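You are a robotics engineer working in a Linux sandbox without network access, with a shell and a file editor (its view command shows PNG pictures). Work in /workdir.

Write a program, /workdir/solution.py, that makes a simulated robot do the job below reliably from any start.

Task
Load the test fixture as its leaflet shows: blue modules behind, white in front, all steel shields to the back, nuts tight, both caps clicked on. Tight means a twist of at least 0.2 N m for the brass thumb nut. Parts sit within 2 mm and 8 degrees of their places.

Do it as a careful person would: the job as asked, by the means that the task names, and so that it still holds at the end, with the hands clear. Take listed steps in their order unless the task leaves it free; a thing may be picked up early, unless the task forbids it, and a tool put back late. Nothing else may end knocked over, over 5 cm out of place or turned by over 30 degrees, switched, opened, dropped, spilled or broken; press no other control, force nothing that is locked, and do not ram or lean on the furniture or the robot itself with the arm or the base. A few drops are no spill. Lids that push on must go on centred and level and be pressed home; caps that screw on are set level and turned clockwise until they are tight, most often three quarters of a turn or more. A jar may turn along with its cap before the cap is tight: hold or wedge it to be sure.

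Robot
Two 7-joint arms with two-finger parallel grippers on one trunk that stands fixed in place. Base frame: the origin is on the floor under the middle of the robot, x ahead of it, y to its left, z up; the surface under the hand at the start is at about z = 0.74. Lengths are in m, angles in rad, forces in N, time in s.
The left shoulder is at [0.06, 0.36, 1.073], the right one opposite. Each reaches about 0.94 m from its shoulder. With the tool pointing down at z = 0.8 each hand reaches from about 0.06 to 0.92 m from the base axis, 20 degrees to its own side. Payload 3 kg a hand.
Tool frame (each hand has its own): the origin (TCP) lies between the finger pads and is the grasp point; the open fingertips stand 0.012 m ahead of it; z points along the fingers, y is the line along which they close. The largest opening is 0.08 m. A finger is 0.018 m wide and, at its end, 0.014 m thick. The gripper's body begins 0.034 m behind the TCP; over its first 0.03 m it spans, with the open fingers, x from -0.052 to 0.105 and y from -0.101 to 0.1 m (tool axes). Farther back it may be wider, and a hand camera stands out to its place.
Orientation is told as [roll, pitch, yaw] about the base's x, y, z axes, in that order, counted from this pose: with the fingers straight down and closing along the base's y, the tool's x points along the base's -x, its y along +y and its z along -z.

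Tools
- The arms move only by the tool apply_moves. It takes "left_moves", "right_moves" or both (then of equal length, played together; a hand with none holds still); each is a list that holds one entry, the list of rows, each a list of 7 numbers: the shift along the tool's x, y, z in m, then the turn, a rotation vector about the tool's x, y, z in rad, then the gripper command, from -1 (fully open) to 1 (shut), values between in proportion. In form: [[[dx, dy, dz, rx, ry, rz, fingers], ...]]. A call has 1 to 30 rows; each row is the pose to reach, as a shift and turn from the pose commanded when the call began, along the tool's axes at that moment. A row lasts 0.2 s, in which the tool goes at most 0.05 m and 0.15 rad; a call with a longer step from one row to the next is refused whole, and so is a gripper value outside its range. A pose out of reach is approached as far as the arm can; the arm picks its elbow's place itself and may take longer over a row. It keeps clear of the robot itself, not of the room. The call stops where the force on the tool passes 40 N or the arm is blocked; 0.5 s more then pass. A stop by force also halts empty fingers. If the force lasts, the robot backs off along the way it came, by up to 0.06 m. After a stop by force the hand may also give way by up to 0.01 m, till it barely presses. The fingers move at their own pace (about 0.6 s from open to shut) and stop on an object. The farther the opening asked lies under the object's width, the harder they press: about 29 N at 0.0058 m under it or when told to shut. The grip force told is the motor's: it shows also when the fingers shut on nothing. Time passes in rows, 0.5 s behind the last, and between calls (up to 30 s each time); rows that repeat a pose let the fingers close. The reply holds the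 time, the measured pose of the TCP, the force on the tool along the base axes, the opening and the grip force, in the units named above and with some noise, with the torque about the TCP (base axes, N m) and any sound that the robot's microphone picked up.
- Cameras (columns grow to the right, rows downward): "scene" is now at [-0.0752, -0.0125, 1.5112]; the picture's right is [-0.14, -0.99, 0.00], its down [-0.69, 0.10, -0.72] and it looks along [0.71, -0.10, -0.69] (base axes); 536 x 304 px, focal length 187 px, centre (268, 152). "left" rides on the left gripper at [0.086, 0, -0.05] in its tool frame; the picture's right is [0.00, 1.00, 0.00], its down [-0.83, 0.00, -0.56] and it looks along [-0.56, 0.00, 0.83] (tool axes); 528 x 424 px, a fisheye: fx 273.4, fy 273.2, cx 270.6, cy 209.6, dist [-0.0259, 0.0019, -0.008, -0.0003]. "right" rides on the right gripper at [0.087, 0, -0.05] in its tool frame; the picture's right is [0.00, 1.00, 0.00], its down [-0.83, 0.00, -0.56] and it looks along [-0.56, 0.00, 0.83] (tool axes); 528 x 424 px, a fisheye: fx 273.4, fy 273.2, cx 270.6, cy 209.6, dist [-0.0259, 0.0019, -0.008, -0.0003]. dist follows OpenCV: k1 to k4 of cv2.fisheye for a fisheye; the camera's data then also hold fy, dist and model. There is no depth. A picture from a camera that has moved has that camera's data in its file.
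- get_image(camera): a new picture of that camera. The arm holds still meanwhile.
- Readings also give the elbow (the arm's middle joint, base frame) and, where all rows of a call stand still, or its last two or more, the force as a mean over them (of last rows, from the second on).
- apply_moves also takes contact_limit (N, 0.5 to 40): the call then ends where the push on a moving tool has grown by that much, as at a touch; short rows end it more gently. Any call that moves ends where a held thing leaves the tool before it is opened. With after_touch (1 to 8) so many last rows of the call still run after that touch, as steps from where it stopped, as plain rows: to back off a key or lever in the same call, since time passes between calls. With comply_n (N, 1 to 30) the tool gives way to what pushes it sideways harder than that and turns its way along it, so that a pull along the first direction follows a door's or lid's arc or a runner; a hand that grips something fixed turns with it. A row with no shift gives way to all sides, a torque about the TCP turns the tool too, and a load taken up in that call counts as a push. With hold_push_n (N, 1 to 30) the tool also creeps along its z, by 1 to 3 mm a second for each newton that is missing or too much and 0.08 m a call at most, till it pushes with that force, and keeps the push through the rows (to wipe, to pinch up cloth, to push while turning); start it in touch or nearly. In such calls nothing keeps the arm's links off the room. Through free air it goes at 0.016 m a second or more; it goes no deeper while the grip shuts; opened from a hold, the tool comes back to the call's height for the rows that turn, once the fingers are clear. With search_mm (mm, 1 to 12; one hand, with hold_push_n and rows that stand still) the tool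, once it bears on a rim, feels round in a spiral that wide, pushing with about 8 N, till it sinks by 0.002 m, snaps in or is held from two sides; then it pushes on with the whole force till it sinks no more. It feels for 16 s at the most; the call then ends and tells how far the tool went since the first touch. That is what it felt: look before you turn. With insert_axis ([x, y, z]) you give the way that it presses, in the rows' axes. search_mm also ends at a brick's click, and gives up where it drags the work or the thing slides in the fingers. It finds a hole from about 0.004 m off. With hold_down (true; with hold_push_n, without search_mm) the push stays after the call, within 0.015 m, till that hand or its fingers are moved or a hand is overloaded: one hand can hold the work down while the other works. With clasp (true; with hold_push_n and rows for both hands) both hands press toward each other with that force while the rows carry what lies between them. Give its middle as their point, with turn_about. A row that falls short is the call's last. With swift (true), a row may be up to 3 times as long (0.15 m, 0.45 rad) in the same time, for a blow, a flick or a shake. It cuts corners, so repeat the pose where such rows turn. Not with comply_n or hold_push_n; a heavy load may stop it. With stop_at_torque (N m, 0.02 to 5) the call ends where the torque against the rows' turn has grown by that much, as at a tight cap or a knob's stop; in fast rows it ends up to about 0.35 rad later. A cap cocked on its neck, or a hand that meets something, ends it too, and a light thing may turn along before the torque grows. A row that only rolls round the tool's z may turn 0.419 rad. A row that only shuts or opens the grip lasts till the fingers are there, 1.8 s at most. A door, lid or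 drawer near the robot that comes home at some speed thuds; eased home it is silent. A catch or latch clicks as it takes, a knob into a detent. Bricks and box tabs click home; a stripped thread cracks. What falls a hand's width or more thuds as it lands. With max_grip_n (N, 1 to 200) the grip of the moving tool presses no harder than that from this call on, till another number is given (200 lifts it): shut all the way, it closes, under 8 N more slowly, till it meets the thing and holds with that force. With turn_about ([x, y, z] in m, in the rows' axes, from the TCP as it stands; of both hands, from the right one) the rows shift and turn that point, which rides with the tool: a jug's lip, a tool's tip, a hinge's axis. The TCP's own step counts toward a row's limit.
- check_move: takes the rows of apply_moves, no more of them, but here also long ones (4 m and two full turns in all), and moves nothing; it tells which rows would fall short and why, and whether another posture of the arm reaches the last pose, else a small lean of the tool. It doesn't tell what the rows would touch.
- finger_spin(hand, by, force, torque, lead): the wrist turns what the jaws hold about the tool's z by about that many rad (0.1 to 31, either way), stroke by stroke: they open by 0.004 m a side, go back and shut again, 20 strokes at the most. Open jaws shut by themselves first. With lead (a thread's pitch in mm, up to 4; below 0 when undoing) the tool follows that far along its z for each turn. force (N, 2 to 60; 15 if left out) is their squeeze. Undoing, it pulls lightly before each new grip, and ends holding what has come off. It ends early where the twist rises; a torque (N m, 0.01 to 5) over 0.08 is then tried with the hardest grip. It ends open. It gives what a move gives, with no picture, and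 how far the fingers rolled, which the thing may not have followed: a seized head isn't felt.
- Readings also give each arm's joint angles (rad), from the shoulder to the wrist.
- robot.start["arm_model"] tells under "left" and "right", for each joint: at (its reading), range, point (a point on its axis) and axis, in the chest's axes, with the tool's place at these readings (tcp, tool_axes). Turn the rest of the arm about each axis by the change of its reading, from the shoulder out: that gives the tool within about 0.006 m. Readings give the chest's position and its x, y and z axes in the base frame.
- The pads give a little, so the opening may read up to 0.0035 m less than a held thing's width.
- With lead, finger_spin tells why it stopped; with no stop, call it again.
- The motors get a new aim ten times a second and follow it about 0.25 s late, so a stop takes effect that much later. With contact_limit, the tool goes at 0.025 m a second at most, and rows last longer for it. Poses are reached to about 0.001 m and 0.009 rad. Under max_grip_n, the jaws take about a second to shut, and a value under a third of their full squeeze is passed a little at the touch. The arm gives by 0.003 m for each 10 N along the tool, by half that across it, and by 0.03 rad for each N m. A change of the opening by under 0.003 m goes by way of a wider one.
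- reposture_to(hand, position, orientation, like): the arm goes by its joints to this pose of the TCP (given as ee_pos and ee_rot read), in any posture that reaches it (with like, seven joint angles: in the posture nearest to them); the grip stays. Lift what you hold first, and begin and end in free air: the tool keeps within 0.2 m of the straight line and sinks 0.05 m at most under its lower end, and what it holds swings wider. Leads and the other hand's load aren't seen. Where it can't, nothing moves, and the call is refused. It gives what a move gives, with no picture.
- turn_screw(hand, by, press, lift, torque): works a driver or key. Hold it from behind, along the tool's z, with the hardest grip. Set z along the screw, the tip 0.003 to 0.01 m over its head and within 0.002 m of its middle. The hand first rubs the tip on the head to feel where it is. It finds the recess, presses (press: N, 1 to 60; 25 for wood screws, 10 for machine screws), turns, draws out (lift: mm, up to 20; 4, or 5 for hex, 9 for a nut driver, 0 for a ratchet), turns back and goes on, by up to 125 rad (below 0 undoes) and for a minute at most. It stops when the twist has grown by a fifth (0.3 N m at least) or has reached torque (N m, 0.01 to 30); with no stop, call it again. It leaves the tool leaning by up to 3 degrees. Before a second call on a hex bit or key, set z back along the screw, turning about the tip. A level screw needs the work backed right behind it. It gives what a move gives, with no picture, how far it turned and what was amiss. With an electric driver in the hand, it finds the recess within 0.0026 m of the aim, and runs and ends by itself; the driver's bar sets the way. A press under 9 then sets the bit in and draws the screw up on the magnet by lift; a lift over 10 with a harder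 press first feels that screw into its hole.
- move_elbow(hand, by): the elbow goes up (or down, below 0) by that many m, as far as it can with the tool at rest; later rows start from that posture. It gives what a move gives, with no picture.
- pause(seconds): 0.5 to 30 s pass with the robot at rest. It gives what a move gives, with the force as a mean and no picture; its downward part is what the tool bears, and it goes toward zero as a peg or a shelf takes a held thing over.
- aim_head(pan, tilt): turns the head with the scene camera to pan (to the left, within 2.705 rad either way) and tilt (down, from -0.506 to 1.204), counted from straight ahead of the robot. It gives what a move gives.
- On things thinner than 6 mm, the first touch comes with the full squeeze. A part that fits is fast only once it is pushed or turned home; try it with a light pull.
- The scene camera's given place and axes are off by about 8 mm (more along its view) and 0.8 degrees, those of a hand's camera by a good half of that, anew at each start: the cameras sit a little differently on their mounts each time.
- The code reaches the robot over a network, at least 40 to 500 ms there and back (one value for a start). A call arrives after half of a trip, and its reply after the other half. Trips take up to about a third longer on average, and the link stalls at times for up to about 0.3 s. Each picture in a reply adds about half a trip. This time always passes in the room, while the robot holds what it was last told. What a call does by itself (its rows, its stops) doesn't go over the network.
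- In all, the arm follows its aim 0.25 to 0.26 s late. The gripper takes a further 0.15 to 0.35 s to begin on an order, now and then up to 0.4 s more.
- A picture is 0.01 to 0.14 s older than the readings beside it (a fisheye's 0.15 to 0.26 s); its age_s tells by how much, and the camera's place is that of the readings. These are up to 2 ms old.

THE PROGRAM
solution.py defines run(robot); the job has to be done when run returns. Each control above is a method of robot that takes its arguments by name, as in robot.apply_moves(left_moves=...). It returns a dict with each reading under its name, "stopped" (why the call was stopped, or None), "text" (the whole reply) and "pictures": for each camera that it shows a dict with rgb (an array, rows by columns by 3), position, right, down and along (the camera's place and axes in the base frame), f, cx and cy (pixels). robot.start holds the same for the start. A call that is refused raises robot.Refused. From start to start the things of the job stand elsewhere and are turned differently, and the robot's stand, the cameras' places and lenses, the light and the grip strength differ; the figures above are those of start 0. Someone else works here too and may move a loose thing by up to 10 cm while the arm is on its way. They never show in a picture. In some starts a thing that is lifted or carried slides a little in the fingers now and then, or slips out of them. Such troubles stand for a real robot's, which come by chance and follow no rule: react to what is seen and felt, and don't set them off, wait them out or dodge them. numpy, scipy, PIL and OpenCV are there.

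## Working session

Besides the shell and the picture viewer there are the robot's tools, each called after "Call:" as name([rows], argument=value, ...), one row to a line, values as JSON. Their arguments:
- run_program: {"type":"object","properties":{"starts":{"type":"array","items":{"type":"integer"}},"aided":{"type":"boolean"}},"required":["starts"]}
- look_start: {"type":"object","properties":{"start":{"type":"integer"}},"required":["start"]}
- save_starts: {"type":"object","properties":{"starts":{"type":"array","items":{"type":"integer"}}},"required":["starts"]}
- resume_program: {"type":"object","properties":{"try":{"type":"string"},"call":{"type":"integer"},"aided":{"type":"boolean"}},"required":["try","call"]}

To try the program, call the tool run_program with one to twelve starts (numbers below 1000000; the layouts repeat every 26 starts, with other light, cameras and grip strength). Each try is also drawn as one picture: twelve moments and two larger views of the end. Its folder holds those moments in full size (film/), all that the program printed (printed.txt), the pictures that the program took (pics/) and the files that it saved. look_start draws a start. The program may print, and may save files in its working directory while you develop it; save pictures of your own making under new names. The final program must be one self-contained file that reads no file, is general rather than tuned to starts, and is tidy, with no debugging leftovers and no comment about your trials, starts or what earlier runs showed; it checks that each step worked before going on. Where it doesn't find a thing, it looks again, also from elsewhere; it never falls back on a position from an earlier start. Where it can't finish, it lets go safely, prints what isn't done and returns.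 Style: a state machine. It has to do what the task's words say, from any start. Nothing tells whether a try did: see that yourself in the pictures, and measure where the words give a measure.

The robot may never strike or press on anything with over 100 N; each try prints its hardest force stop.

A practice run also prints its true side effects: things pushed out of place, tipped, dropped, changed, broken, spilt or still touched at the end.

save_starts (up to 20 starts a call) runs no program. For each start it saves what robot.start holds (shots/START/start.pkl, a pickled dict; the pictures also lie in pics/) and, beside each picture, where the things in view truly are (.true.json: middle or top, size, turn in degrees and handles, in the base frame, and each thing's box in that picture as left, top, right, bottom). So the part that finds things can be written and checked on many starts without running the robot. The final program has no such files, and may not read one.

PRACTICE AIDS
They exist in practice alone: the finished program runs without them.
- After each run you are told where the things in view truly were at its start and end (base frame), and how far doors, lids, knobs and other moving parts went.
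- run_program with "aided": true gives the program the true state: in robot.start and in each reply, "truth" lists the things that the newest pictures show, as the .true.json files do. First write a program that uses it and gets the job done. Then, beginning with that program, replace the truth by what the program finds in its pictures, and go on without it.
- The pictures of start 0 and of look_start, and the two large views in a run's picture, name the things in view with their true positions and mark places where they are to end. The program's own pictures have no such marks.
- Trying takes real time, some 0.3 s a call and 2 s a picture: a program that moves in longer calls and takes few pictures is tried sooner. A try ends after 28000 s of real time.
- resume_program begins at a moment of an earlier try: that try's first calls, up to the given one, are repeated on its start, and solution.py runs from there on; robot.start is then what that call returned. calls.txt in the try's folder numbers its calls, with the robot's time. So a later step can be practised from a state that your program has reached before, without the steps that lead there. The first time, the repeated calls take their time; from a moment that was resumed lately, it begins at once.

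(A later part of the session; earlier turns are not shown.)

```bash
cd /workdir; cat src/0_head.py src/1_arm.py src/2_view.py
```

```text
"""Loads the test fixture: two nest bars, ten modules, two contact bars, four nuts, two caps.

A state machine (class Job) finds the fixture and calibrates both hand cameras on it. Then it takes the
leaflet's steps in their order: look at a part, plan a grasp, pick, carry, set down, check. A part that one
grasp cannot bring home is set down on the table and taken anew. Lengths are in m and angles in rad.
"""
import contextlib
import itertools
import operator

import cv2
import numpy as np
from scipy import ndimage
from scipy.spatial import KDTree
from scipy.spatial.transform import Rotation

MM = 1e-3
DEG = np.pi / 180
X, Y, Z = np.eye(3)
NOTHING = np.zeros((0, 3))
RANDOM = np.random.default_rng(0)

TABLE_Z = .74
PLATE_HEIGHT = 14 * MM

# The fixture's own frame lies on the plate, midway between the terminals: x to the back, y to the left.
TERMINAL_Y = 55 * MM
FRONT_ROW, BACK_ROW = 44.2 * MM, 116.2 * MM
STUD_Y = 122 * MM
STUD_HEIGHT = 41 * MM
POCKETS_Y = np.arange(-2, 3) * 38 * MM
LENS_X = -4       # mm from a module's middle; its shield is on the other side


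class Trouble(Exception):
    """A step went wrong in a way that a fresh look may put right."""


class CannotFinish(Exception):
    """The job cannot go on."""


# ------------------------------------------------------------------------------------------- geometry

def norm(v):
    return np.linalg.norm(v, axis=-1)


def unit(v):
    return v / np.maximum(norm(v), 1e-12)[..., None]


def dot(a, b):
    return (a * b).sum(-1)


def pose(position=(0, 0, 0), turn=(0, 0, 0)):
    """4 x 4 poses from positions and rotation vectors."""
    position, turn = np.broadcast_arrays(position, turn)
    T = np.zeros((*turn.shape[:-1], 4, 4))
    T[..., :3, :3] = Rotation.from_rotvec(turn.reshape(-1, 3).astype(float)).as_matrix().reshape(*turn.shape, 3)
    T[..., :3, 3], T[..., 3, 3] = position, 1
    return T


def origin(T):
    return T[..., :3, 3]


def apply(T, points):
    return np.asarray(points) @ np.swapaxes(T[..., :3, :3], -1, -2) + (origin(T) if T.ndim == 2 else origin(T)[..., None, :])


def shifted(T, by):
    shift = np.zeros((*np.shape(by)[:-1], 4, 4))
    shift[..., :3, 3] = by
    return T + shift


def nudged(T, motion):
    """T shifted by motion[:3] and turned about its own origin by motion[3:], both in base axes."""
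    return pose(origin(T) + motion[..., :3], motion[..., 3:]) @ shifted(T, -origin(T))


def motion_between(A, B):
    """The motion that nudges A into B."""
    return np.r_[origin(B) - origin(A), Rotation.from_matrix(B[:3, :3] @ A[:3, :3].T).as_rotvec()]


def heading_of(v):
    return np.arctan2(v[..., 1], v[..., 0])


def tilt_of(T):
    return np.arccos(np.clip(T[..., 2, 2], -1, 1))


def flat_pose(position, height, T):
    """The level pose over or under a position that is turned like T."""
    return pose([*position[:2], height], heading_of(T[:3, 0]) * Z)


def turns(degrees):
    """Poses turned about the vertical."""
    return pose(turn=np.array(degrees)[..., None] * DEG * Z)


def tool_pose(position, heading=0., pitch=0., roll=0.):
    """Fingers down with the camera facing along heading; pitch leans the fingertips that way."""
    return pose(position, heading * Z) @ pose(turn=-pitch * Y) @ pose(turn=roll * X) @ pose(turn=np.pi * Y)


def grid(*axes):
    return np.stack(np.meshgrid(*axes, indexing='ij'), -1)


def fill_boxes(boxes, spacing):
    """Points throughout some axis-aligned boxes, each given by its low and high corner."""
    blocks = [grid(*[np.linspace(a, b, int((b - a) / spacing) + 2) for a, b in box.T]) for box in boxes]
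    return np.concatenate([block.reshape(-1, 3) for block in blocks])


def entry_into_boxes(eye, rays, low, high):
    """How many ray lengths from the eye each ray enters the first of some axis-aligned boxes."""
    eye, inverse = eye[..., None, :], 1 / np.where(abs(rays) < 1e-9, 1e-9, rays)[..., None, :]
    a, b = (low - eye) * inverse, (high - eye) * inverse
    near, far = np.minimum(a, b).max(-1), np.maximum(a, b).min(-1)
    return np.where((near < far) & (near > 0), near, np.inf).min(-1, initial=np.inf)


inv = np.linalg.inv
first_item = operator.itemgetter(0)


# ------------------------------------------------------------------------------------------- the arms

class Link:
    """Calls the robot and keeps its newest readings and all that it heard."""

    def __init__(self, robot):
        self.robot = robot
        self.readings = robot.start
        self.sounds = []
        self.stops = 0

    def call(self, control, **arguments):
        self.readings = getattr(self.robot, control)(**arguments)
        self.stops += bool(self.readings['stopped'])
        if self.readings.get('heard'):
            self.sounds.append(str(self.readings['heard']))
        return self.readings


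class Arm:
    ARM_LENGTH, HAND_LENGTH, WRIST_OFFSET = .7194, .207, .088
    TWIST_RANGE = 150 * DEG
    FULL_OPENING, EMPTY = .08, 4 * MM
    FELL_SHORT = 'it fell short'
    SCATTER = np.diag([.7 * MM] * 3 + [.0035] * 3) ** 2       # of the poses reached about those commanded
    CAMERA, GAZE = np.array([.087, 0, -.05]), np.array([-.563, 0, .826])

    def __init__(self, link, side):
        self.link, self.side = link, side
        self.sign = 1 if side == 'left' else -1
        self.shoulder = np.array([.06, .36 * self.sign, 1.073])
        self.home = tool_pose([.7, .6 * self.sign, .98])     # well out, as the shoulder may flip over nearer in
        self.mount = np.eye(4)                # the camera's true pose, counted from its stated one
        self.balance = np.ones(3)             # colour gains that even out the camera's cast
        self.opening = self.FULL_OPENING
        self.aim = self.pose                  # the commanded pose, from which rows count, as reckoned
        self.doubt, self.stops = self.SCATTER, 0

    def read(self, name):
        return np.array(self.link.readings[f'{self.side}_{name}'], float)

    @property
    def pose(self):
        roll, pitch, yaw = self.read('ee_rot')
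        return tool_pose(self.read('ee_pos'), yaw, -pitch, roll)

    @property
    def width(self):
        return float(self.read('width'))

    @property
    def force(self):
        return self.read('mean force' if f'{self.side}_mean force' in self.link.readings else 'wrist_force')

    def slack(self, T):
        """How much farther than these poses the arm could stretch."""
        z = T[..., :3, 2]
        wrist = origin(T) - self.HAND_LENGTH * z - self.shoulder
        along = dot(wrist, z)
        return self.ARM_LENGTH - np.hypot(along, norm(wrist - along[..., None] * z) - self.WRIST_OFFSET)

    def wrist_axes(self, position, z):
        """The tool's x and y with the last joint in the middle of its range."""
        forearm = unit((position - self.HAND_LENGTH * z - self.shoulder) * [1, 1, 0]) - .3 * Z
        x = unit(dot(forearm, z)[..., None] * z - forearm)
        x = unit(x + self.sign * np.cross(z, x))
        return x, np.cross(z, x)

    def twist(self, T):
        """How far these poses take the last joint from the middle of its range."""
        x, y = self.wrist_axes(origin(T), T[..., :3, 2])
        return np.arctan2(dot(T[..., :3, 0], y), dot(T[..., :3, 0], x))

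    def reaches(self, T, slack=5 * MM):
        outward = unit((origin(T) - self.shoulder) * [1, 1, 0])
        return (self.slack(T) > slack) & (abs(self.twist(T)) < self.TWIST_RANGE) & (dot(T[..., :3, 2], outward) > -.45)

    def way(self, start, goal, step=.04):
        """Poses on the straight line to the goal, the wrist turning the way round that its joint allows."""
        twists = self.twist(start), self.twist(goal)
        lean = np.arccos(np.clip(start[:3, 2] @ goal[:3, 2], -1, 1))
        count = max(norm(origin(goal) - origin(start)) / step, (abs(twists[1] - twists[0]) + 1.3 * lean) / .1)
        poses = []
        for t in np.linspace(0, 1, int(count) + 2)[1:]:
            T = (1 - t) * start + t * goal
            z, twist = unit(T[:3, 2]), (1 - t) * twists[0] + t * twists[1]
            x, y = self.wrist_axes(origin(T), z)
            x = x * np.cos(twist) + y * np.sin(twist)
            T[:3, :3] = np.stack([x, np.cross(z, x), z], 1)
            poses.append(T)
        return poses

    def follow(self, poses, free=True, **options):
        """Moves through the poses; tells why it stopped early, or None. free: they end out of contact."""
        if self.stops != self.link.stops:
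            self.doubt = self.doubt + self.SCATTER
        steps = [self.aim]
        for T in poses:
            last, motion = steps[-1], motion_between(steps[-1], T)
            count = int(max(norm(motion[:3]) / .047, norm(motion[3:]) / .142) / (3 if 'swift' in options else 1)) + 1
            steps += [nudged(last, motion * (i + 1) / count) for i in range(count)]
        for first in range(1, len(steps), 30):
            batch = steps[first:first + 30]
            fingers = 1 - 2 * self.opening / self.FULL_OPENING
            rows = [[*motion_between(np.eye(4), inv(self.aim) @ T).tolist(), fingers] for T in batch]
            stopped = self.link.call('apply_moves', **{f'{self.side}_moves': [rows]}, **options)['stopped']
            self.reckon(batch[-1], stopped)
            if stopped:
                return stopped
        return self.take_bearings() if free else None

    def reckon(self, goal, stopped):
        """Keeps track of the commanded pose and its covariance. A stop may reset the command of either hand."""
        lever = np.eye(6)
        lever[:3, 3:] = np.cross(origin(goal) - origin(self.aim), np.eye(3))
        self.aim, self.doubt = goal, lever @ self.doubt @ lever.T + .003 * self.SCATTER
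        if stopped and "row's line" in stopped:
            self.aim = shifted(goal, origin(self.pose) - origin(goal))
            self.doubt[:3, :3] += np.eye(3) * MM ** 2
        elif stopped:
            self.aim, self.doubt = self.pose, self.SCATTER
        self.stops = self.link.stops

    def take_bearings(self):
        """Corrects the reckoned command by the pose reached in free air; tells if that is far off."""
        error, spread = motion_between(self.aim, self.pose), self.doubt + self.SCATTER
        if error @ inv(spread) @ error > 10 ** 2:
            self.aim, self.doubt = self.pose, 4 * self.SCATTER
            return self.FELL_SHORT
        gain = self.doubt @ inv(spread)
        self.aim, self.doubt = nudged(self.aim, gain @ error), self.doubt - gain @ self.doubt
        return None

    def move(self, goal, step=.04, rest=0, **options):
        return self.follow(self.way(self.aim, goal, step) + [goal] * rest, **options)

    def unwind(self):
        """Goes home by the joints, if it can, into the posture with the elbow on top. It has to be high in free air."""
        swing = -float(heading_of(origin(self.home) - self.shoulder))
        with contextlib.suppress(self.link.robot.Refused):
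            reply = self.link.call('reposture_to', hand=self.side, position=origin(self.home).tolist(),
                                   orientation=[0., 0., 0.], like=[swing, .5, 0., 1.6, 0., 1., swing])
            self.aim, self.doubt = self.pose if reply['stopped'] else self.home, self.SCATTER

    def grip(self, opening, **options):
        self.opening = float(np.clip(opening, 0, self.FULL_OPENING))
        self.follow([self.aim] * 2, free=False, **options)

    def viewpoint(self, target, distance, heading=0., pitch=0., roll=0.):
        """The tool pose from which the camera looks straight at the target."""
        T = tool_pose(target, heading, pitch, roll)
        return shifted(T, -T[:3, :3] @ (self.CAMERA + distance * self.GAZE))

    def picture(self):
        return View(self.link.robot.get_image(camera=self.side)['pictures'][self.side], self)


# ------------------------------------------------------------------------------------------- pictures

class View:
    """One picture of a hand camera (a fisheye)."""

    def __init__(self, picture, arm):
        self.arm, self.tool = arm, arm.pose
        self.image = cv2.GaussianBlur(np.asarray(picture['rgb'], np.float32), (0, 0), .6)
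        axes = np.stack([picture['right'], picture['down'], picture['along']], 1)
        self.stated = pose(picture['position'], Rotation.from_matrix(axes).as_rotvec())
        self.focus = np.array([picture['f'], picture['fy']])
        self.centre = np.array([picture['cx'], picture['cy']])
        self.lens = np.r_[np.array(picture['dist'])[::-1], 1]
        gap = arm.width / 2 / MM
        self.hand = np.array([[(-10, gap - .5, -8), (10, gap + 16, 13)], [(-10, -gap - 16, -8), (10, .5 - gap, 13)],
                              [(-12, gap + 5, -18), (12, gap + 24, -4)], [(-12, -gap - 24, -18), (12, -gap - 5, -4)],
                              [(-12, gap + 8, -40), (12, gap + 30, -16)], [(-12, -gap - 30, -40), (12, -gap - 8, -16)],
                              [(-22, -105, -100), (22, 105, -32)]]) * MM

    @property
    def camera(self):
        return self.stated @ self.arm.mount

    @property
    def eye(self):
        return origin(self.camera)

    def project(self, points):
        q = apply(inv(self.camera), points)
        radius = np.maximum(np.hypot(q[..., 0], q[..., 1]), 1e-12)
        angle = np.minimum(np.arctan2(radius, q[..., 2]), 1.3)
        return q[..., :2] * (angle * np.polyval(self.lens, angle ** 2) / radius)[..., None] * self.focus + self.centre

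    def frames(self, pixels):
        """Which pixels lie well inside the picture's lit circle."""
        size = np.array(self.image.shape[1::-1])
        return (pixels > 5).all(-1) & (pixels < size - 6).all(-1) & (norm((pixels - self.centre) / self.focus) < .98)

    def sees(self, points):
        """Which points are in the picture and not behind the camera's own hand."""
        to_tool = inv(self.tool)
        eye = apply(to_tool, self.eye)
        behind = entry_into_boxes(eye, apply(to_tool, points) - eye, self.hand[:, 0], self.hand[:, 1]) < 1
        return self.frames(self.project(points)) & ~behind

    def uncovered(self, things):
        """A mask of the pixels that show neither the hand nor any of the things, each a shape with its pose."""
        mask = self.frames(grid(*map(np.arange, self.image.shape[:2]))[..., ::-1]).astype(np.uint8)
        for boxes, T in [(self.hand, self.tool)] + [(shape.boxes, T) for shape, T in things]:
            for box in boxes:
                pixels = self.project(apply(T, fill_boxes([box], .04)))
                if (norm((pixels - self.centre) / self.focus) < 1.1).any():
                    cv2.fillConvexPoly(mask, cv2.convexHull(pixels.round().astype(np.int32)), 0)
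        return cv2.erode(mask, np.ones((7, 7))).astype(np.float32)

    def sample(self, pixels):
        """The colours at a two-dimensional array of pixels."""
        return cv2.remap(self.image, pixels.astype(np.float32), None, cv2.INTER_LINEAR, borderMode=cv2.BORDER_REPLICATE)

    def likeness(self, colour, points):
        """From 0 to 1, how much a two-dimensional array of points has the named colour."""
        return likeness(colour, self.sample(self.project(points)) * self.arm.balance)


def colour_balance(views):
    """The gains that give the green table, which fills most of these pictures, a standard colour."""
    colours = np.concatenate([view.image[view.uncovered([]) > 0][::20] for view in views])
    greenness = np.log(colours + 6) @ [-1, 2, -1]
    return np.array([88, 116, 94]) / np.median(colours[greenness >= np.percentile(greenness, 30)], 0)


def likeness(colour, rgb):
    def above(value, limit, margin):
        return np.clip(.5 + (value - limit) / (2 * margin), 0, 1)

    r, g, b = np.moveaxis(np.log(rgb + 6), -1, 0)
    warm, cold, light = r - g, b - g, rgb.mean(-1)
    if colour == 'table':
        return above(-warm, .13, .04) * above(warm, -.5, .06) * above(-abs(cold + .18), -.2, .05) * above(light, 38, 8)
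    if colour == 'green':
        return above(-warm, .42, .12) * above(-cold, .15, .1)
    if colour == 'red':
        return above(warm, .65, .15)
    if colour == 'yellow':
        return above(-cold, .75, .3) * above(-abs(warm - .15), -.22, .06)
    if colour == 'brass':
        return np.maximum(above(-cold, .33, .1) * above(-abs(warm - .22), -.3, .06), above(light, 215, 15) * above(r - b, .15, .05))
    if colour == 'blue':
        return above(b - r, .4, .15) * above(cold, .15, .1)
    if colour == 'pale':
        return above(warm, -.12, .04) * above(b - r, -.4, .08) * above(r - b, -.25, .08) * above(light, 68, 18)
    if colour == 'dark':
        grey = above(warm, -.16, .05) * above(b - r, -.6, .1) * above(r - b, -.4, .1)
        return np.maximum(above(-light, -95, 25) * grey, above(-light, -34, 8))
    raise ValueError(colour)
```

```bash
cd /workdir; cat src/3_shape.py src/4_kinds.py
```

```text
# ------------------------------------------------------------------------------------------- shapes

def rectangle(x0, x1, y0, y1):
    return np.array([(x0, y0), (x1, y0), (x1, y1), (x0, y1)], float)


def circle(radius, x=0., y=0.):
    angles = np.linspace(0, 2 * np.pi, 28 if radius > 7 else 12, endpoint=False)
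    return np.stack([x + radius * np.cos(angles), y + radius * np.sin(angles)], 1)


class Shape:
    """What a thing looks like: points along its edges, coloured spots and boxes that block the view. Built in mm."""

    def __init__(self, spacing):
        self.spacing = spacing
        self.edges = np.zeros((0, 4, 3))       # point, tangent and the normals of the two faces that meet there
        self.sharp = np.zeros(0, bool)         # other edges show only against the background
        self.boxes = np.zeros((0, 2, 3))
        self.spots = {}                        # colour: points and their normals

    def edge(self, a, b, first, second, sharp=True):
        count = int(norm(b - a) / self.spacing) + 1
        new = [((a + (b - a) * (i + .5) / count) * MM, unit(b - a), first, second) for i in range(count)]
        self.edges, self.sharp = np.concatenate([self.edges, new]), np.r_[self.sharp, [sharp] * count]

    def spot(self, colour, points, normal=Z):
        new = [(np.array(point) * MM, normal) for point in points]
        self.spots[colour] = np.concatenate([self.spots.get(colour, np.zeros((0, 2, 3))), new])
        return self

    def mark(self, outline, z, normal=Z):
        corners = np.c_[outline, np.full(len(outline), z)]
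        for a, b in zip(corners, np.roll(corners, -1, 0)):
            self.edge(a, b, normal, normal)
        return self

    def prism(self, outline, z0, z1, colour=None, ends=(True, True)):
        corners, rise, square = np.c_[outline, np.full(len(outline), z0)], (z1 - z0) * Z, len(outline) == 4
        following = np.roll(corners, -1, 0)
        normals = unit(np.cross(following - corners, Z))
        for a, b, normal, before in zip(corners, following, normals, np.roll(normals, 1, 0)):
            if ends[0]:
                self.edge(a, b, normal, -Z)
            if ends[1]:
                self.edge(a + rise, b + rise, normal, Z)
            self.edge(a, a + rise, normal, before, square)
            if colour:
                count = int(norm(b - a) / self.spacing / 3) + 1
                self.spot(colour, [a + (b - a) * (i + .5) / count + rise * t for i in range(count) for t in (.25, .75)], normal)
        for share in [(.5, .5, 0)] if square else [(.36, .36, 0), (.48, .18, 0), (.18, .48, 0)]:
            middle, half = corners.mean(0), np.ptp(corners, axis=0) * share
            self.box(middle - half, middle + half + rise)
        return self

    def box(self, low, high):
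        self.boxes = np.concatenate([self.boxes, np.array([[low, high]]) * MM])
        return self

    def hides(self, T, eye, points):
        to_shape = inv(T)
        eye = apply(to_shape, eye)
        margin = .4 * MM
        return entry_into_boxes(eye, apply(to_shape, points) - eye, self.boxes[:, 0] + margin, self.boxes[:, 1] - margin) < 1


def fixture_shape(with_plate):
    shape = Shape(5)
    posts = [(0, TERMINAL_Y, 4 * MM, 13 * MM), (FRONT_ROW, STUD_Y, 3 * MM, STUD_HEIGHT), (BACK_ROW, STUD_Y, 3 * MM, STUD_HEIGHT)]
    for side in (-1, 1):
        shape.mark(circle(13, 0, side * TERMINAL_Y / MM), 0)
        for x, y, radius, height in np.array(posts) * [1, side, 1, 1] / MM:
            shape.prism(circle(radius, x, y), 1, height - 4, ends=(False, False))
            shape.box((x - radius, y - radius, 0), (x + radius, y + radius, height + 1))
        for x in (-10, 140):
            shape.mark(circle(3.8, x, side * 140), .5)
    if with_plate:
        shape.spacing = 12
        shape.prism(rectangle(-20, 150, -150, 150), -PLATE_HEIGHT / MM, 0)
    return shape


def markings_shape():
    """What on the fixture has the colour of a part: its terminals and its lettering."""
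    shape = Shape(5).box((-14, -36, 0), (-2, 36, .5)).box((138, -46, 0), (149, 46, .5))
    for side in (-1, 1):
        shape.prism(circle(13, 0, side * TERMINAL_Y / MM), 0, .5).prism(circle(4, 0, side * TERMINAL_Y / MM), 0, 13)
    return shape


def leaflet_shape():
    """The room that the leaflet takes up as it leans back from its foot."""
    shape, steps = Shape(10), [0, 3, 7, 12, 18, 24, 30, 34, 38, 42, 47, 55, 65, 80, 100, 130]
    for front, back in zip(steps, steps[1:]):
        shape.box((front, -213, 0), (140, 213, back * np.tan(66 * DEG)))
    return shape


def tray_shape():
    shape = Shape(6).prism(rectangle(-56, 56, -114, 114), 0, 4, ends=(True, False)).mark(rectangle(-56, 56, -114, 114), 6)
    for x, y in ((-56, -114), (53, 111)):
        shape.box((x, -114, 0), (x + 3, 114, 6)).box((-56, y, 0), (56, y + 3, 6))
    return shape


def module_shape(colour):
    shape = Shape(2).prism(rectangle(-12.9, 12.9, -7.3, 7.3), 0, 5.7, colour)
    shape.mark(circle(2.9, LENS_X), 6.6).mark(rectangle(2, 11.1, -5.5, 5.5), 7.7).box((-7, -5.5, 5), (11.1, 5.5, 6.8))
    shape.spot(colour, [(x, y, 6) for x in (-10.5, -6, -1) for y in (-5.3, 5.3)] + [(-10, 0, 6)])
    return shape.spot(colour, [(x, y, 0) for x in (-10, -5, 0, 5, 10) for y in (-3, 0, 3)], -Z)


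def nut_shape():
    shape = Shape(2.5).prism(circle(12.6), 5, 15, 'brass').prism(circle(6), 0, 5, 'brass')
    shape.mark(circle(3.1), 15).mark(circle(3.1), 0, -Z)
    return shape.spot('brass', [(*p, 15) for p in circle(9)]).spot('brass', [(*p, 5) for p in circle(10)], -Z)


def cap_shape(colour):
    shape = Shape(2.5).prism(circle(9), 0, 22.2, colour).mark(circle(5), 0, -Z)
    return shape.spot(colour, [(*p, 22) for p in circle(6)]).spot(colour, [(*p, 0) for p in circle(6.9)], -Z)


def nest_shape():
    shape = Shape(7).prism(rectangle(-17, 17, -110, 110), 0, 7.1)
    shape.spacing = 3.5
    for side in (-1, 1):
        y = side * STUD_Y / MM
        shape.prism(rectangle(-17, 17, y - 12, y + 12), 0, 16.6).mark(circle(3.5, 0, y), 16.6).mark(circle(3.5, 0, y), 0, -Z)
        shape.spot('pale', [(*p, 17) for p in rectangle(-11, 11, y - 8, y + 8)])
        for y in POCKETS_Y / MM:
            shape.prism(rectangle(side * 15.3 - 1.5, side * 15.3 + 1.5, y - 10.9, y + 10.9), 7.1, 11.3, ends=(False, True))
    for z, normal in ((8, Z), (0, -Z)):
        shape.spot('pale', [(x, y, z) for x in (-9, 9) for y in range(-95, 96, 19)], normal)
    for side in (-1, 1):
        shape.spot('pale', [(17 * side, y, 4) for y in range(-120, 121, 30)], side * X)
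    return shape


def contact_shape():
    shape = Shape(6).prism(rectangle(-8, 8, -134, 134), .7, 10, 'brass').mark(rectangle(-6.7, 6.7, -100, 100), 10.5)
    for side in (-1, 1):
        shape.mark(circle(3.65, 0, side * STUD_Y / MM), 10).mark(circle(3.65, 0, side * STUD_Y / MM), 0, -Z)
        shape.spot('brass', [(x, side * y, 10) for x in (-4, 4) for y in (105, 113, 130)])
    shape.spot('green', [(0, y, 11) for y in range(-95, 96, 5)])
    return shape.spot('brass', [(0, y, 0) for y in range(-95, 96, 19)], -Z)


FIXTURE = fixture_shape(True).box((-23, -153, -PLATE_HEIGHT / MM), (153, 153, 0))      # with a margin for the fingers
MARKINGS, LEAFLET, TRAY = markings_shape(), leaflet_shape(), tray_shape()


# ------------------------------------------------------------------------------------------- fitting shapes to pictures

class Edges:
    """The visible edges of a shape in one view, with the picture's contrast on lines across them."""
    STEP = .5

    def __init__(self, shape, T, view, span, blockers=()):
        self.view = view
        sight = apply(inv(T), view.eye) - shape.edges[:, 0]
        first, second = dot(sight, shape.edges[:, 2]) > 0, dot(sight, shape.edges[:, 3]) > 0
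        edges = shape.edges[(first ^ second) | (first & shape.sharp)]
        edges = edges[in_sight(apply(T, edges[:, 0]), view, [(shape, T), *blockers])]
        self.points, self.count = edges[:, 0], len(edges)
        if not self.count:
            return
        points = apply(T, self.points)
        self.pixels = view.project(points)
        slopes = (view.project(points[:, None] + 1e-4 * np.eye(3)) - self.pixels[:, None]) / 1e-4
        along = unit(np.einsum('nij,ni->nj', slopes, edges[:, 1] @ T[:3, :3].T))
        self.across = along[:, ::-1] * [1, -1]
        pull = np.einsum('nij,nj->ni', slopes, self.across)
        self.jacobian = np.c_[pull, np.cross(points - origin(T), pull)]     # pixels for each unit of motion
        offsets = np.arange(-span - 1, span + 1.1, self.STEP)
        strip = view.sample(self.pixels[:, None] + self.across[:, None] * offsets[:, None])
        slope = norm(strip[:, 2:] - strip[:, :-2]) / (.06 * strip[:, 1:-1].mean(-1) + 4)
        before, here, after = slope[:, :-2], slope[:, 1:-1], slope[:, 2:]
        self.strength = np.where((here > before) & (here >= after), here ** 2 / (1 + here ** 2), 0)
        between = (before - after) / np.minimum(before - 2 * here + after, -1e-6) / 2
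        self.offsets = offsets[2:-2] + self.STEP * np.clip(between, -.5, .5)

    def nearest(self, tolerance):
        """For each point, how many pixels off its best match in the picture lies, and how good that is."""
        merit = self.strength * np.exp(-.5 * (self.offsets / tolerance) ** 2)
        rows, best = np.arange(self.count), merit.argmax(1)
        return self.offsets[rows, best], merit[rows, best]


def in_sight(points, view, blockers):
    seen, eye = view.sees(points), view.eye
    for shape, T in blockers:
        seen &= ~shape.hides(T, eye, points)
    return seen


def edges_in(views, shape, T, span, blockers):
    return [edges for edges in (Edges(shape, T, view, span, blockers) for view in views) if edges.count]


def freedom(x=0., y=0., z=0., tilt=0., yaw=0.):
    """The motions that a fit may make, one column each, from typical sizes in mm and degrees."""
    sizes = np.array([x * MM, y * MM, z * MM, tilt * DEG, tilt * DEG, yaw * DEG])
    return np.diag(sizes)[:, sizes > 0]


def fit(shape, T, views, motions, blockers=(), span=12):
    """Moves a shape onto the edges in the pictures: a random search, then least squares."""
    found = edges_in(views, shape, T, span, blockers)
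    if not found:
        return T
    strength = np.concatenate([edges.strength for edges in found])
    jacobian = np.concatenate([edges.jacobian for edges in found]) @ motions
    best = np.zeros(motions.shape[1])
    for spread, tolerance in ((1, 2), (.4, 1.3), (.15, .9)):
        bell = -.5 * (np.arange(-8, 9) * Edges.STEP / tolerance) ** 2
        merit = np.exp(ndimage.grey_dilation(np.log(strength + 1e-3), structure=bell[None]))
        merit[:, [0, -1]] = 0
        trials = best + spread * np.r_[[0 * best], RANDOM.normal(size=(120 * len(best), len(best)))]
        columns = np.clip((trials @ jacobian.T + span) / Edges.STEP + .5, 0, merit.shape[1] - 1).astype(int)
        best = trials[(merit[np.arange(len(merit)), columns].mean(1) - .004 * dot(trials, trials)).argmax()]
    T = nudged(T, motions @ best)
    for tolerance in (1.6, 1.1, .8):
        found = edges_in(views, shape, T, 4, blockers)
        if not found:
            break
        offsets, merit = np.concatenate([edges.nearest(tolerance) for edges in found], 1)
        jacobian = np.concatenate([edges.jacobian for edges in found]) @ motions
        weighted = jacobian.T * merit
        step = np.linalg.solve(weighted @ jacobian + np.eye(len(best)), weighted @ offsets - best)
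        T, best = nudged(T, motions @ step), best + step
    return T


def edge_support(shape, T, views, blockers=()):
    found = edges_in(views, shape, T, 3, blockers)
    return sum(edges.nearest(1.)[1].sum() for edges in found) / (sum(edges.count for edges in found) + 8)


def colour_support(shape, T, views, blockers=()):
    total, count = 0., 1.
    for view, (colour, spots) in itertools.product(views, shape.spots.items()):
        points = apply(T, spots[:, 0])
        normals = spots[:, 1] @ T[:3, :3].T
        weights = np.clip(dot(unit(view.eye - points), normals) - .15, 0, 1) * in_sight(points, view, [(shape, T), *blockers])
        if colour == 'pale':      # upright faces mirror the green table
            weights *= .3 + .7 * np.maximum(normals[:, 2], 0)
        total, count = total + weights @ view.likeness(colour, points[None])[0], count + weights.sum()
    return total / count


def calibrate(fixture, views, arms):
    """Fits the fixture's pose and the cameras' mounts to pictures of the fixture from many sides."""
    whole, marks = fixture_shape(True), fixture_shape(False)
    typical = np.r_[50, 50, 2, 100, np.tile([5, 5, 10, 10, 10, 10], len(arms))] * 1e-3

    def adopt(values):
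        values = values * typical
        for arm, mount in zip(arms, values[4:].reshape(-1, 6)):
            arm.mount = pose(mount[:3], mount[3:])
        return nudged(fixture, np.r_[values[:3], 0, 0, values[3]])

    def residuals(values):
        T = adopt(values)
        return np.concatenate([dot(e.view.project(apply(T, e.points)) - e.pixels, e.across) for e in found]) - offsets

    values = np.zeros(len(typical))
    adopt(values)
    seen = [fit(whole, fixture, [view], freedom(7, 7, 3, 0, 1), span=36) for view in views]
    seen = [fit(whole, T, [view], freedom(2, 2, 2, .5, .5)) for T, view in zip(seen, views)]
    for tolerance in (2, 2.5, 2.5, 2.5, 2, 2, 1.6, 1.2, .8, .8):
        found = [edges for T, view in zip(seen, views) for edges in edges_in([view], marks, T, 5, ())]
        offsets, merit = np.concatenate([edges.nearest(tolerance) for edges in found], 1)
        for scale in (8, 3, 1, .5):
            error = residuals(values)
            jacobian = np.stack([(residuals(values + d) - error) / .01 for d in .01 * np.eye(len(values))], 1)
            weighted = jacobian.T * merit / (1 + (error / scale / tolerance) ** 2)
            values = values - np.linalg.solve(weighted @ jacobian + np.eye(len(values)), weighted @ error + values)
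        seen = [adopt(values)] * len(views)
    return seen[0], min(edge_support(marks, seen[0], [view for view in views if view.arm is arm]) for arm in arms)



# ------------------------------------------------------------------------------------------- the parts and their grasps

def finger_points():
    """Points on the outside of both fingers with the gripper shut, and the way that each opens."""
    tip = fill_boxes(np.array([[(-9, 0, 12), (9, 13, 12)]]) * MM, 4.6 * MM)[::2]
    back = np.array([(x, y, z) for x in (-9, -3, 3, 9) for y, z in ((17, -4), (21, -14), (26, -26))]) * MM
    finger = np.r_[tip, back]
    return np.r_[finger, finger * [1, -1, 1]], np.repeat([Y, -Y], len(finger), 0)


def palm_points():
    """Points on the gripper's body, its camera and the wrist."""
    boxes = np.array([[(-20, -100, -60), (20, 100, -35)], [(30, -13, -80), (112, 13, -50)]]) * MM
    wrist = np.array([(*p, z) for p in circle(48)[::2] for z in (-110, -160)]) * MM
    return np.r_[fill_boxes(boxes * [1, 1, .5], 16 * MM) * [1, 1, 2], wrist]


(FINGERS, FINGER_WAYS), PALM = finger_points(), palm_points()
GRASP = np.dtype([('tool', float, (4, 4)), ('width', float), ('opening', float), ('cost', float), ('seats', bool)])


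def fingers_at(opening):
    return FINGERS + FINGER_WAYS * np.asarray(opening)[..., None, None] / 2


def grasps_at(x, y, floor, headings, width, play=11, cost=0., seats=(), roll=0):
    """Grasps of a part at every pitch, the fingertips down to floor (mm and degrees, in the part's frame).

    seats: the pitches, either way, at which the part can go into the fixture.
    """
    grasps = []
    for heading, pitch in itertools.product(headings, range(-60, 31, 5)):
        T = tool_pose((x * MM, y * MM, 0), heading * DEG, pitch * DEG, roll * DEG)
        T = shifted(T, -8 * MM * np.sin(roll * DEG) * turns(heading)[:3, 1])
        T = shifted(T, (floor * MM - apply(T, fingers_at((width + play) * MM))[:, 2].min()) * Z)
        lean_cost = .3 * (pitch / 45) ** 2 + max(0, abs(pitch) - 45) / 5
        grasps.append((T, width * MM, (width + play) * MM, cost + lean_cost, abs(pitch) in seats))
    return grasps


def module_grasps():
    return (grasps_at(0, 0, 1.8, (0, 180), 14.4, seats=(20, 25, 30)) + grasps_at(0, 0, 4, (0, 180), 14.4, cost=.5)
            + grasps_at(0, 0, 1.8, (90, 270), 26, 10, .3) + grasps_at(0, 0, 4.4, (90, 270), 26, 8, .7))


def nut_grasps():
    around = range(0, 360, 20)
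    return grasps_at(0, 0, 2.5, around, 25, 14, seats=range(26)) + grasps_at(0, 0, 8, around, 25, 9, .6)


def cap_grasps():
    around = range(0, 360, 20)
    return grasps_at(0, 0, 7, around, 17.2, 14, seats=(0, 5, 10)) + grasps_at(0, 0, 15.5, around, 17.2, 9, .6)


def nest_grasps():
    grasps = []
    for side in (-1, 1):
        grasps += grasps_at(0, side * STUD_Y / MM, 9.5, (0, 180), 24, 12, seats=range(31))
        for x in (-10, 10):
            grasps += grasps_at(x, side * STUD_Y / MM, 9.5, (0, 180), 24, 12, .6)
    for y in (-57, -19, 19, 57):
        grasps += grasps_at(0, y, 1.8, (90, 270), 34, 12, abs(y) / 40)
    return grasps


def contact_grasps():
    grasps = []
    for side, y, roll in itertools.product((-1, 1), (19, 57, 95), (-14, -10, 0, 10, 14)):
        grasps += grasps_at(0, side * y, 1.6, (90, 270), 15.6, 11, y / 500 + (roll / 14) ** 4, range(16), roll)
    return grasps


def ring_around(points, gap):
    """Points round the outline of others, at their middle height."""
    low, high = points.min(0), points.max(0)
    ring = np.c_[circle(8) / abs(circle(8)).max(1, keepdims=True), np.zeros(len(circle(8)))]
    return (low + high) / 2 + ring * ((high - low) / 2 + gap)


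class Kind:
    """A sort of part.

    seatings: the turns, in degrees, with which it fits its place. It goes in from entry mm over its place,
    aimed press mm under it, with a push of at most so many N, and may be let go within slack mm of it.
    """

    def __init__(self, name, colour, shape, grasps, seatings, entry, press, push, slack=1.6):
        self.name, self.colour, self.shape = name, colour, shape
        self.entry, self.press, self.push, self.slack = entry * MM, press * MM, push, slack * MM
        self.grasps, self.seatings = np.array(grasps, GRASP), turns(seatings)
        self.bounds = np.array([shape.boxes[:, 0].min(0), shape.boxes[:, 1].max(0)])
        self.middle, self.corners = self.bounds.mean(0), fill_boxes([self.bounds], 1.)
        self.cloud = fill_boxes([self.bounds], 10 * MM)
        self.is_bar, self.is_round = self.bounds[1, 1] > .1, len(seatings) > 2
        self.rolls_about = Y if self.is_bar else X
        rolled, sided = pose(turn=np.outer(range(0, 360, 90), self.rolls_about) * DEG), len(seatings) == 1
        self.rests = [shifted(T, -np.r_[apply(T, self.middle)[:2], apply(T, np.r_[self.corners, [0 * Z]])[:, 2].min()])
                      for T in rolled[:3 + sided]]
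        # the turns about its middle that leave its outline much the same
        self.mistakes = pose(self.middle) @ np.concatenate([rolled @ turn for turn in turns([0, 180][:1 + sided])]) @ pose(-self.middle)

    def shows_yaw(self, rest):
        """Whether the part looks different as it is turned about the vertical, lying on this side."""
        return not self.is_round or abs(rest[2, 2]) < .5

    def signs(self, rest):
        """Colours to be expected (weight over 0) or not at points in and round the part as it lies on this side."""
        body = apply(rest, self.corners)
        if self.name == 'contact bar':
            ends = apply(rest, grid([-5, 5], [-130, -112, -103, 103, 112, 130], [8]).reshape(-1, 3) * MM)
            board = apply(rest, grid([0], np.linspace(-90, 90, 10), [8]).reshape(-1, 3) * MM)
            return [('brass', ends, 1.), ('brass', ring_around(body, 7 * MM), -.6), ('table', board, -.3)]
        reach = (self.bounds[1] - self.middle - 2.5 * MM) * [1, 1, .8]
        if self.is_round:
            core = np.c_[circle(1), np.tile([-1, 1], 6)]
        else:
            core = grid([-1, 1], np.linspace(-1, 1, 14), [0]) if self.is_bar else grid([-1, -.3, .3, 1], [-1, 1], [-1, 1])
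        core = apply(rest, self.middle + reach * core.reshape(-1, 3))
        return [(self.colour, core, 1.), (self.colour, ring_around(body, 7 * MM)[::1 if self.is_bar else 2], -.6)]

    def turned_like(self, T, goal):
        """Of the poses in which the part looks just as in T, the one nearest to the goal."""
        return max(T @ self.seatings, key=lambda U: U[:3, 0] @ goal[:3, 0])

    def misfit(self, T, goal):
        """How far the part's corners at most lie beside and over their places at the goal."""
        offsets = apply(self.turned_like(T, goal), self.corners) - apply(goal, self.corners)
        return norm(offsets.mean(0)[:2]) if self.is_round else norm(offsets[:, :2]).max(), offsets[:, 2].max()


class Part:
    """A part, with its pose as last seen and how plausible that was."""

    def __init__(self, kind, T, match=0.):
        self.kind, self.pose, self.match = kind, T, match
        self.tried = []      # the carries that failed from where it lies


ANY_WAY = range(0, 360, 10)
NEST = Kind('nest bar', 'pale', nest_shape(), nest_grasps(), (0, 180), entry=45, press=1, push=18, slack=6)
CONTACT = Kind('contact bar', 'brass', contact_shape(), contact_grasps(), (0, 180), entry=28, press=1.5, push=15, slack=4)
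BLUE = Kind('blue module', 'blue', module_shape('blue'), module_grasps(), (0,), entry=6, press=.8, push=5)
WHITE = Kind('white module', 'pale', module_shape('pale'), module_grasps(), (0,), entry=6, press=.8, push=5)
NUT = Kind('thumb nut', 'brass', nut_shape(), nut_grasps(), ANY_WAY, entry=11, press=.5, push=7)
RED = Kind('red cap', 'red', cap_shape('red'), cap_grasps(), ANY_WAY, entry=16, press=1.5, push=4, slack=2.5)
YELLOW = Kind('yellow cap', 'yellow', cap_shape('yellow'), cap_grasps(), ANY_WAY, entry=16, press=1.5, push=4, slack=2.5)
```

```bash
cd /workdir; cat src/5_search.py
```

```text
# ------------------------------------------------------------------------------------------- finding things

SURE, LIKELY, POSSIBLE, FAINT = .62, .45, .36, .25      # resemblances


class Relief:
    """A map of how high some things, each a shape with its pose, stand over each place on the table."""
    CELL, CORNER = 2 * MM, np.array([.44, -.76])
    CELLS = grid(np.arange(340), np.arange(720)) * CELL + CORNER

    def __init__(self, table, things):
        self.table, self.heights = table, np.full(self.CELLS.shape[:2], table, np.float32)
        for shape, T in things:
            rows, columns = self.index(apply(T, fill_boxes(shape.boxes, 1.)))
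            area = np.s_[rows.min():rows.max() + 1, columns.min():columns.max() + 1]
            above = apply(inv(T), np.insert(self.CELLS[area], 2, 2., -1))
            tops = 2. - entry_into_boxes(above, -T[2, :3], shape.boxes[:, 0], shape.boxes[:, 1])
            self.heights[area] = np.maximum(self.heights[area], tops)
        self.widened = cv2.dilate(self.heights, cv2.getStructuringElement(cv2.MORPH_ELLIPSE, (9, 9)))

    @classmethod
    def index(cls, points):
        cells = ((points[..., :2] - cls.CORNER) / cls.CELL + .5).astype(int)
        return tuple(np.clip(cells[..., axis], 0, cls.CELLS.shape[axis] - 1) for axis in (0, 1))

    def depth(self, points, widened=False):
        """How deep the deepest of each set of points lies in the things; below 0 if they are clear."""
        return ((self.widened if widened else self.heights)[self.index(points)] - points[..., 2]).max(-1)

    def support(self, points):
        """The height of the surface that lies under most of each set of points."""
        return np.percentile(self.heights[self.index(points)], 45, axis=-1, method='lower')

    def admits(self, tools, openings):
        """In which of these poses the hand touches nothing."""
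        return (self.depth(apply(tools, fingers_at(openings))) < -.4 * MM) & (self.depth(apply(tools, PALM), True) < -2 * MM)


class Evidence:
    """Where some pictures show each colour, leaving out what known things cover."""

    def __init__(self, views, things):
        self.views, self.masks, self.layers = views, [view.uncovered(things) for view in views], {}

    def of(self, colour, points):
        if colour not in self.layers:
            self.layers[colour] = [np.dstack([likeness(colour, view.image * view.arm.balance) * mask, mask]).astype(np.float32)
                                   for view, mask in zip(self.views, self.masks)]
        total = 0
        for view, layer in zip(self.views, self.layers[colour]):
            sight = view.eye - points
            weight = (sight[..., 2] / 16) ** 2 / dot(sight, sight) ** 3
            total = total + cv2.remap(layer, view.project(points).astype(np.float32), None, cv2.INTER_LINEAR) * weight[..., None]
        return total[..., 0] / (total[..., 1] + .02)

    def score(self, signs, poses):
        return sum(weight * self.of(colour, apply(poses, points)).mean(-1) for colour, points, weight in signs)

    def search(self, signs, places, yaws, motions, count):
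        """Up to count poses near the places at which the signs show best, each with its score."""
        def best_apart(poses, count, extent):
            scores, kept = self.score(signs, poses), []
            while len(kept) < count and scores.max() > .1:
                kept.append((scores.max(), poses[scores.argmax()]))
                scores[(abs(apply(inv(kept[-1][1]), origin(poses)))[:, :2] < extent).all(1)] = 0
            return kept

        colour, points, _ = signs[0]
        extent = abs(points).max(0)[:2] + 4 * MM
        shown = np.concatenate([self.of(colour, some[None] + points.mean(0) * Z)[0] for some in np.array_split(places, 4)])
        places = RANDOM.permutation(places[shown > .5])[:3600 // len(yaws)]
        if not len(places):
            return []
        poses = shifted(turns(yaws), places[:, None]).reshape(-1, 4, 4)
        anchors = points[RANDOM.integers(len(points), size=len(poses))] * RANDOM.integers(2, size=(len(poses), 1))
        poses = poses @ pose(anchors * [-1, -1, 0])
        poses = np.array([T for _, T in best_apart(poses, 4 * count + 12, extent / 2)] or poses[:1])
        for spread in (2, 2, 2, 1.5, 1, .7, .4, .2):
            steps = RANDOM.normal(size=(len(poses), 30, motions.shape[1])) * np.linspace(0, spread, 30)[:, None] @ motions.T
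            trials = poses[:, None] @ pose(steps[..., :3], steps[..., 3:])
            poses = trials[np.arange(len(poses)), self.score(signs, trials.reshape(-1, 4, 4)).reshape(-1, 30).argmax(1)]
        return best_apart(poses, count, extent)

    def find(self, signs, places, yaws, stride, least):
        """The pose of a single thing, or None if no search gives it the least score."""
        motions = freedom(stride, stride, yaw=yaws.step / 2)
        matches = [match for _ in range(2) for match in self.search(signs, places, yaws, motions, 2)]
        return max(matches + [(least, None)], key=first_item)[1]


def slab_signs(x0, x1, half, z):
    """The signs of a dark slab, in mm."""
    inside = grid(np.linspace(x0 + 4, x1 - 4, 7), np.linspace(4 - half, half - 4, 14), [z]).reshape(-1, 3) * MM
    return [('dark', inside, 1.), ('dark', np.r_[ring_around(inside, 10 * MM), ring_around(inside, 20 * MM)], -1.)]


def find_fixture(views):
    """The pose of the dark plate with a red and a yellow terminal."""
    discs = [(colour, np.c_[circle(9, 0, side * TERMINAL_Y / MM)[::4], np.zeros(7)] * MM, .5)
             for colour, side in (('red', 1), ('yellow', -1))]
    places = np.insert(Relief.CELLS[::2, ::2].reshape(-1, 2), 2, TABLE_Z + PLATE_HEIGHT, 1)
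    T = Evidence(views, []).find(discs + slab_signs(-20, 150, 150, 0), places, range(-40, 41, 4), 4, .85)
    if T is None:
        raise Trouble('the fixture is not in sight')
    return T


def find_furniture(views, fixture, inset):
    """The leaflet and the modules' tray, each as a shape with its pose, as far as they show."""
    places = np.insert(Relief.CELLS[::3, ::3][inset[::3, ::3] > 0], 2, origin(fixture)[2] - PLATE_HEIGHT, 1)
    foot = grid([2], np.linspace(-205, 205, 16), [5]).reshape(-1, 3) * MM
    rims = np.array([(x, side * y, 2.14 * x) for x in (8, 24) for y in (180, 194, 207) for side in (-1, 1)]) * MM
    signs = [('pale', foot, 1.), ('pale', foot * [-3, 1, 0], -1.), ('table', rims, -.5), ('table', rims * [1, 1.19, 1], .5)]
    leaflet = Evidence(views, [(FIXTURE, fixture)]).find(signs, places, range(-30, 31, 5), 12, .6)
    found = [] if leaflet is None else [(LEAFLET, leaflet)]
    tray = Evidence(views, [(FIXTURE, fixture)] + found).find(slab_signs(-56, 56, 114, 4), places, range(0, 180, 15), 12, .6)
    if tray is not None:
        found.append((TRAY, fit(TRAY, tray, views, freedom(4, 4, yaw=2), [(FIXTURE, fixture)], span=20)))
    return found


def find_table(views):
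    """For each cell of a relief, how far it lies inside the green table's edge."""
    shown = Evidence(views, []).of('table', np.insert(Relief.CELLS, 2, TABLE_Z, -1)) > .5
    labels, _ = ndimage.label(ndimage.binary_opening(shown, iterations=3))
    inside = np.zeros(labels.shape, np.uint8)
    if labels.any():
        cells = np.argwhere(labels == np.bincount(labels[labels > 0]).argmax())
        cv2.fillConvexPoly(inside, cv2.convexHull(cells[:, ::-1].astype(np.int32)), 1)
    return ndimage.distance_transform_edt(inside) * Relief.CELL


def lens_contrast(T, views, x, z):
    """How much darker than its surroundings a module is at a place, given in mm, where its lens might be."""
    rings = apply(T, np.array([np.c_[circle(radius, x), np.full(12, z)] for radius in (2, 4.6)]) * MM)
    lens, around = np.mean([np.median(view.sample(view.project(rings))[..., 2], 1) for view in views], 0)
    return np.clip(1 - lens / (around + 1), -.1, .4)


def resemblance(kind, T, views, blockers):
    """From 0 to about 1, how well the pictures bear out that a part lies so."""
    match = edge_support(kind.shape, T, views, blockers) * (.3 + colour_support(kind.shape, T, views, blockers))
    if kind in (BLUE, WHITE) and tilt_of(T) < 45 * DEG:
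        match += .3 * lens_contrast(T, views, LENS_X, 6.6) - .06
    elif kind in (BLUE, WHITE) and tilt_of(T) > 135 * DEG:
        match -= max(.15, *(lens_contrast(T, views, x, 0) for x in (LENS_X, -LENS_X))) - .15
    return match


def resting_pose(kind, T, views, relief, blockers):
    """The best pose near T in which the part rests squarely on what is under it."""
    sides = [(U @ inv(rest), rest) for U in T @ kind.seatings for rest in kind.rests]
    foot, rest = min(sides, key=lambda side: round(tilt_of(side[0]), 4))
    T = flat_pose(origin(foot), relief.support(apply(T, kind.cloud)), foot) @ rest
    return fit(kind.shape, T, views, freedom(2, 2, yaw=kind.shows_yaw(rest) * (.7 if kind.is_bar else 6)), blockers)


def seated_pose(kind, goal, views, blockers):
    """How a part lies at its place, with its resemblance: raised or tilted only if the pictures clearly say so."""
    tilt = .7 if kind.is_bar else 4
    yaw = 0 if kind.is_round else tilt
    level = fit(kind.shape, goal, views, freedom(.6, .6, yaw=yaw / 3), blockers)
    free = fit(kind.shape, goal, views, freedom(1.2, 1.2, 1.5, tilt, yaw), blockers)
    matches = [resemblance(kind, T, views, blockers) for T in (level, free)]
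    return max(matches), free if matches[1] > matches[0] + .05 else level


def plausibility(kind, T, views, relief, blockers):
    """The resemblance, lessened if the part would be tipped over, tilted, afloat or sunk in what is under it."""
    cloud = apply(T, kind.cloud)
    amiss = max(np.percentile(relief.heights[Relief.index(cloud)] - cloud[:, 2], 90), -relief.depth(cloud, True))
    oddness = np.clip(30 * (amiss - 2.5 * MM), 0, .2) + .07 * (abs(T[2, :3]).max() < 1 - 1e-9) + .06 * (tilt_of(T) > 60 * DEG)
    return resemblance(kind, T, views, blockers) - oddness


def find_parts(kind, views, places, relief, known, count=1, fallen=False):
    """The best sightings of a kind of part at the places, each a plausibility and a pose. fallen: also tilted or tipped."""
    covering = [(shape, T) for shape, T in known if shape is not NEST.shape or kind.colour == 'pale']
    evidence, sightings = Evidence(views, covering), []
    places = np.c_[places, relief.heights[Relief.index(places)]]
    for rest, loose in itertools.product(kind.rests if fallen else kind.rests[:1], (0, 1) if fallen else (0,)):
        turnable = kind.shows_yaw(rest)
        angle, signs = (1.5 if kind.is_bar else 15), kind.signs(rest)
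        yaws = range(0, 180, 4 if kind.is_bar else 30) if turnable else [0]
        coarse = freedom(3, 14 if kind.is_bar else 3, loose * (10 if kind.is_bar else 3), 3 * loose * kind.is_bar, angle * turnable)
        for _, T in evidence.search(signs, places, yaws, coarse, count + 1):
            near = sorted(views, key=lambda view: norm(view.eye - origin(T)) + ~view.sees(origin(T)))[:4]
            blockers = [(shape, U) for shape, U in known if norm(origin(U) - origin(T)) < .2]
            fine = freedom(2.5, 2.5, 2 * loose, loose * angle, angle * turnable * (.5 if kind.is_bar else 1))
            sided = turnable and not (kind.is_bar and abs(rest[2, 2]) > .5)
            for turn in turns(range(0, 360, 180 if kind.is_bar else 45 if kind.is_round else 90) if sided else [0]):
                poses = [fit(kind.shape, T @ turn @ rest, near, fine, blockers, span=16)]
                if loose:
                    poses.append(resting_pose(kind, poses[0], near, relief, blockers))
                sightings += [(plausibility(kind, U, near, relief, blockers), U) for U in poses]
    return distinct(kind, sightings, places)[:count]


def distinct(kind, sightings, places):
    """The sightings that lie at the places and apart from better ones, the best first."""
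    kept, apart = [], 1.5 * (kind.bounds[1] - kind.middle)
    for match, T in sorted(sightings, key=first_item, reverse=True):
        middle = apply(T, kind.middle)
        if (norm(places[:, :2] - middle[:2]) < 6 * MM).any():
            if all((abs(apply(inv(U), middle) - kind.middle) > apart).any() for _, U in kept):
                kept.append((match, T))
    return kept


def free_pose(kind, T, views, blockers):
    """The pose round T that the pictures bear out best, at whatever height and tilt."""
    motions = freedom(2, 2, 2, 1, 1) * [1, 1, 1, 1, 4, 1] if kind.is_bar else freedom(1, 1, 1, 4, 4)
    best = resemblance(kind, T, views, blockers), T
    for reach in (3, 3, 3, 2, 2, 2, 1, 1, .5):
        T = fit(kind.shape, best[1], views, np.kron(np.eye(2), best[1][:3, :3]) @ motions * reach, blockers, span=8 + 8 * reach)
        best = max(best, (resemblance(kind, T, views, blockers), T), key=first_item)
    return best[1]


def find_again(kind, believed, views, places, relief, known):
    """The best sighting of a part that should lie at or near a pose. The search widens as long as it is unsure."""
    def rated(T):
        return plausibility(kind, T, views, relief, known), T

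    def best():
        return (distinct(kind, sightings, places) + [(0., believed)])[0]

    places = places[norm(places - origin(believed)[:2]) < (.2 if kind.is_bar else .11)]
    sightings = [rated(resting_pose(kind, believed, views, relief, known))]
    if best()[0] < SURE:
        sightings += find_parts(kind, views, places, relief, known)
    for _ in range(2):
        if best()[0] < SURE:
            fallen = find_parts(kind, views, places, relief, known, 2, fallen=True)
            sightings += fallen + [rated(free_pose(kind, T, views, known)) for _, T in fallen + [(0., believed)]]
            sightings += [rated(free_pose(kind, T, views, known)) for T in best()[1] @ kind.mistakes]
            sightings.append(rated(resting_pose(kind, best()[1], views, relief, known)))
    return best()


def hanging_pose(kind, T, tool, views):
    """The pose of a held bar, which may have sunk or swung about the fingers. Its roll is left as it is."""
    lever, across = origin(T) - origin(tool), T[:3, 0]
    for shift, droop, span in ((2.5, 2.5, 36), (1, .4, 10)):
        swings = [np.r_[np.cross(axis, lever), axis] * angle * DEG for axis, angle in ((across, droop), (Z, .5))]
        T = fit(kind.shape, T, views, np.column_stack([freedom(shift, shift, shift), *swings]), span=span)
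    return T


def slide_between(before, after, kind, held, things):
    """By how many pixels a held part has moved from one picture of its own hand to another, as far as that shows."""
    T = before.tool @ held
    things = [(shape, U) for shape, U in things if shape.hides(U, before.eye, apply(T, kind.cloud)).any()]
    mask = before.uncovered(things) - before.uncovered(things + [(kind.shape, T)])
    rows, columns = np.nonzero(cv2.erode(mask, np.ones((5, 5))))
    if len(rows) < 200:
        return 0.
    slopes = []
    for view in (before, after):
        slope = np.dstack([ndimage.gaussian_filter(np.log(view.image + 20), (1, 1, 0), order) for order in ((0, 1, 0), (1, 0, 0))])
        slopes.append(slope / (norm(slope)[..., None] + .04))
    shifts = grid(*[np.arange(-20, 21)] * 2).reshape(-1, 2)
    pattern, padded = slopes[0][rows, columns], np.pad(slopes[1], ((20, 20), (20, 20), (0, 0)))
    return norm(min(shifts, key=lambda shift: ((padded[rows + shift[0] + 20, columns + shift[1] + 20] - pattern) ** 2).sum()))
```

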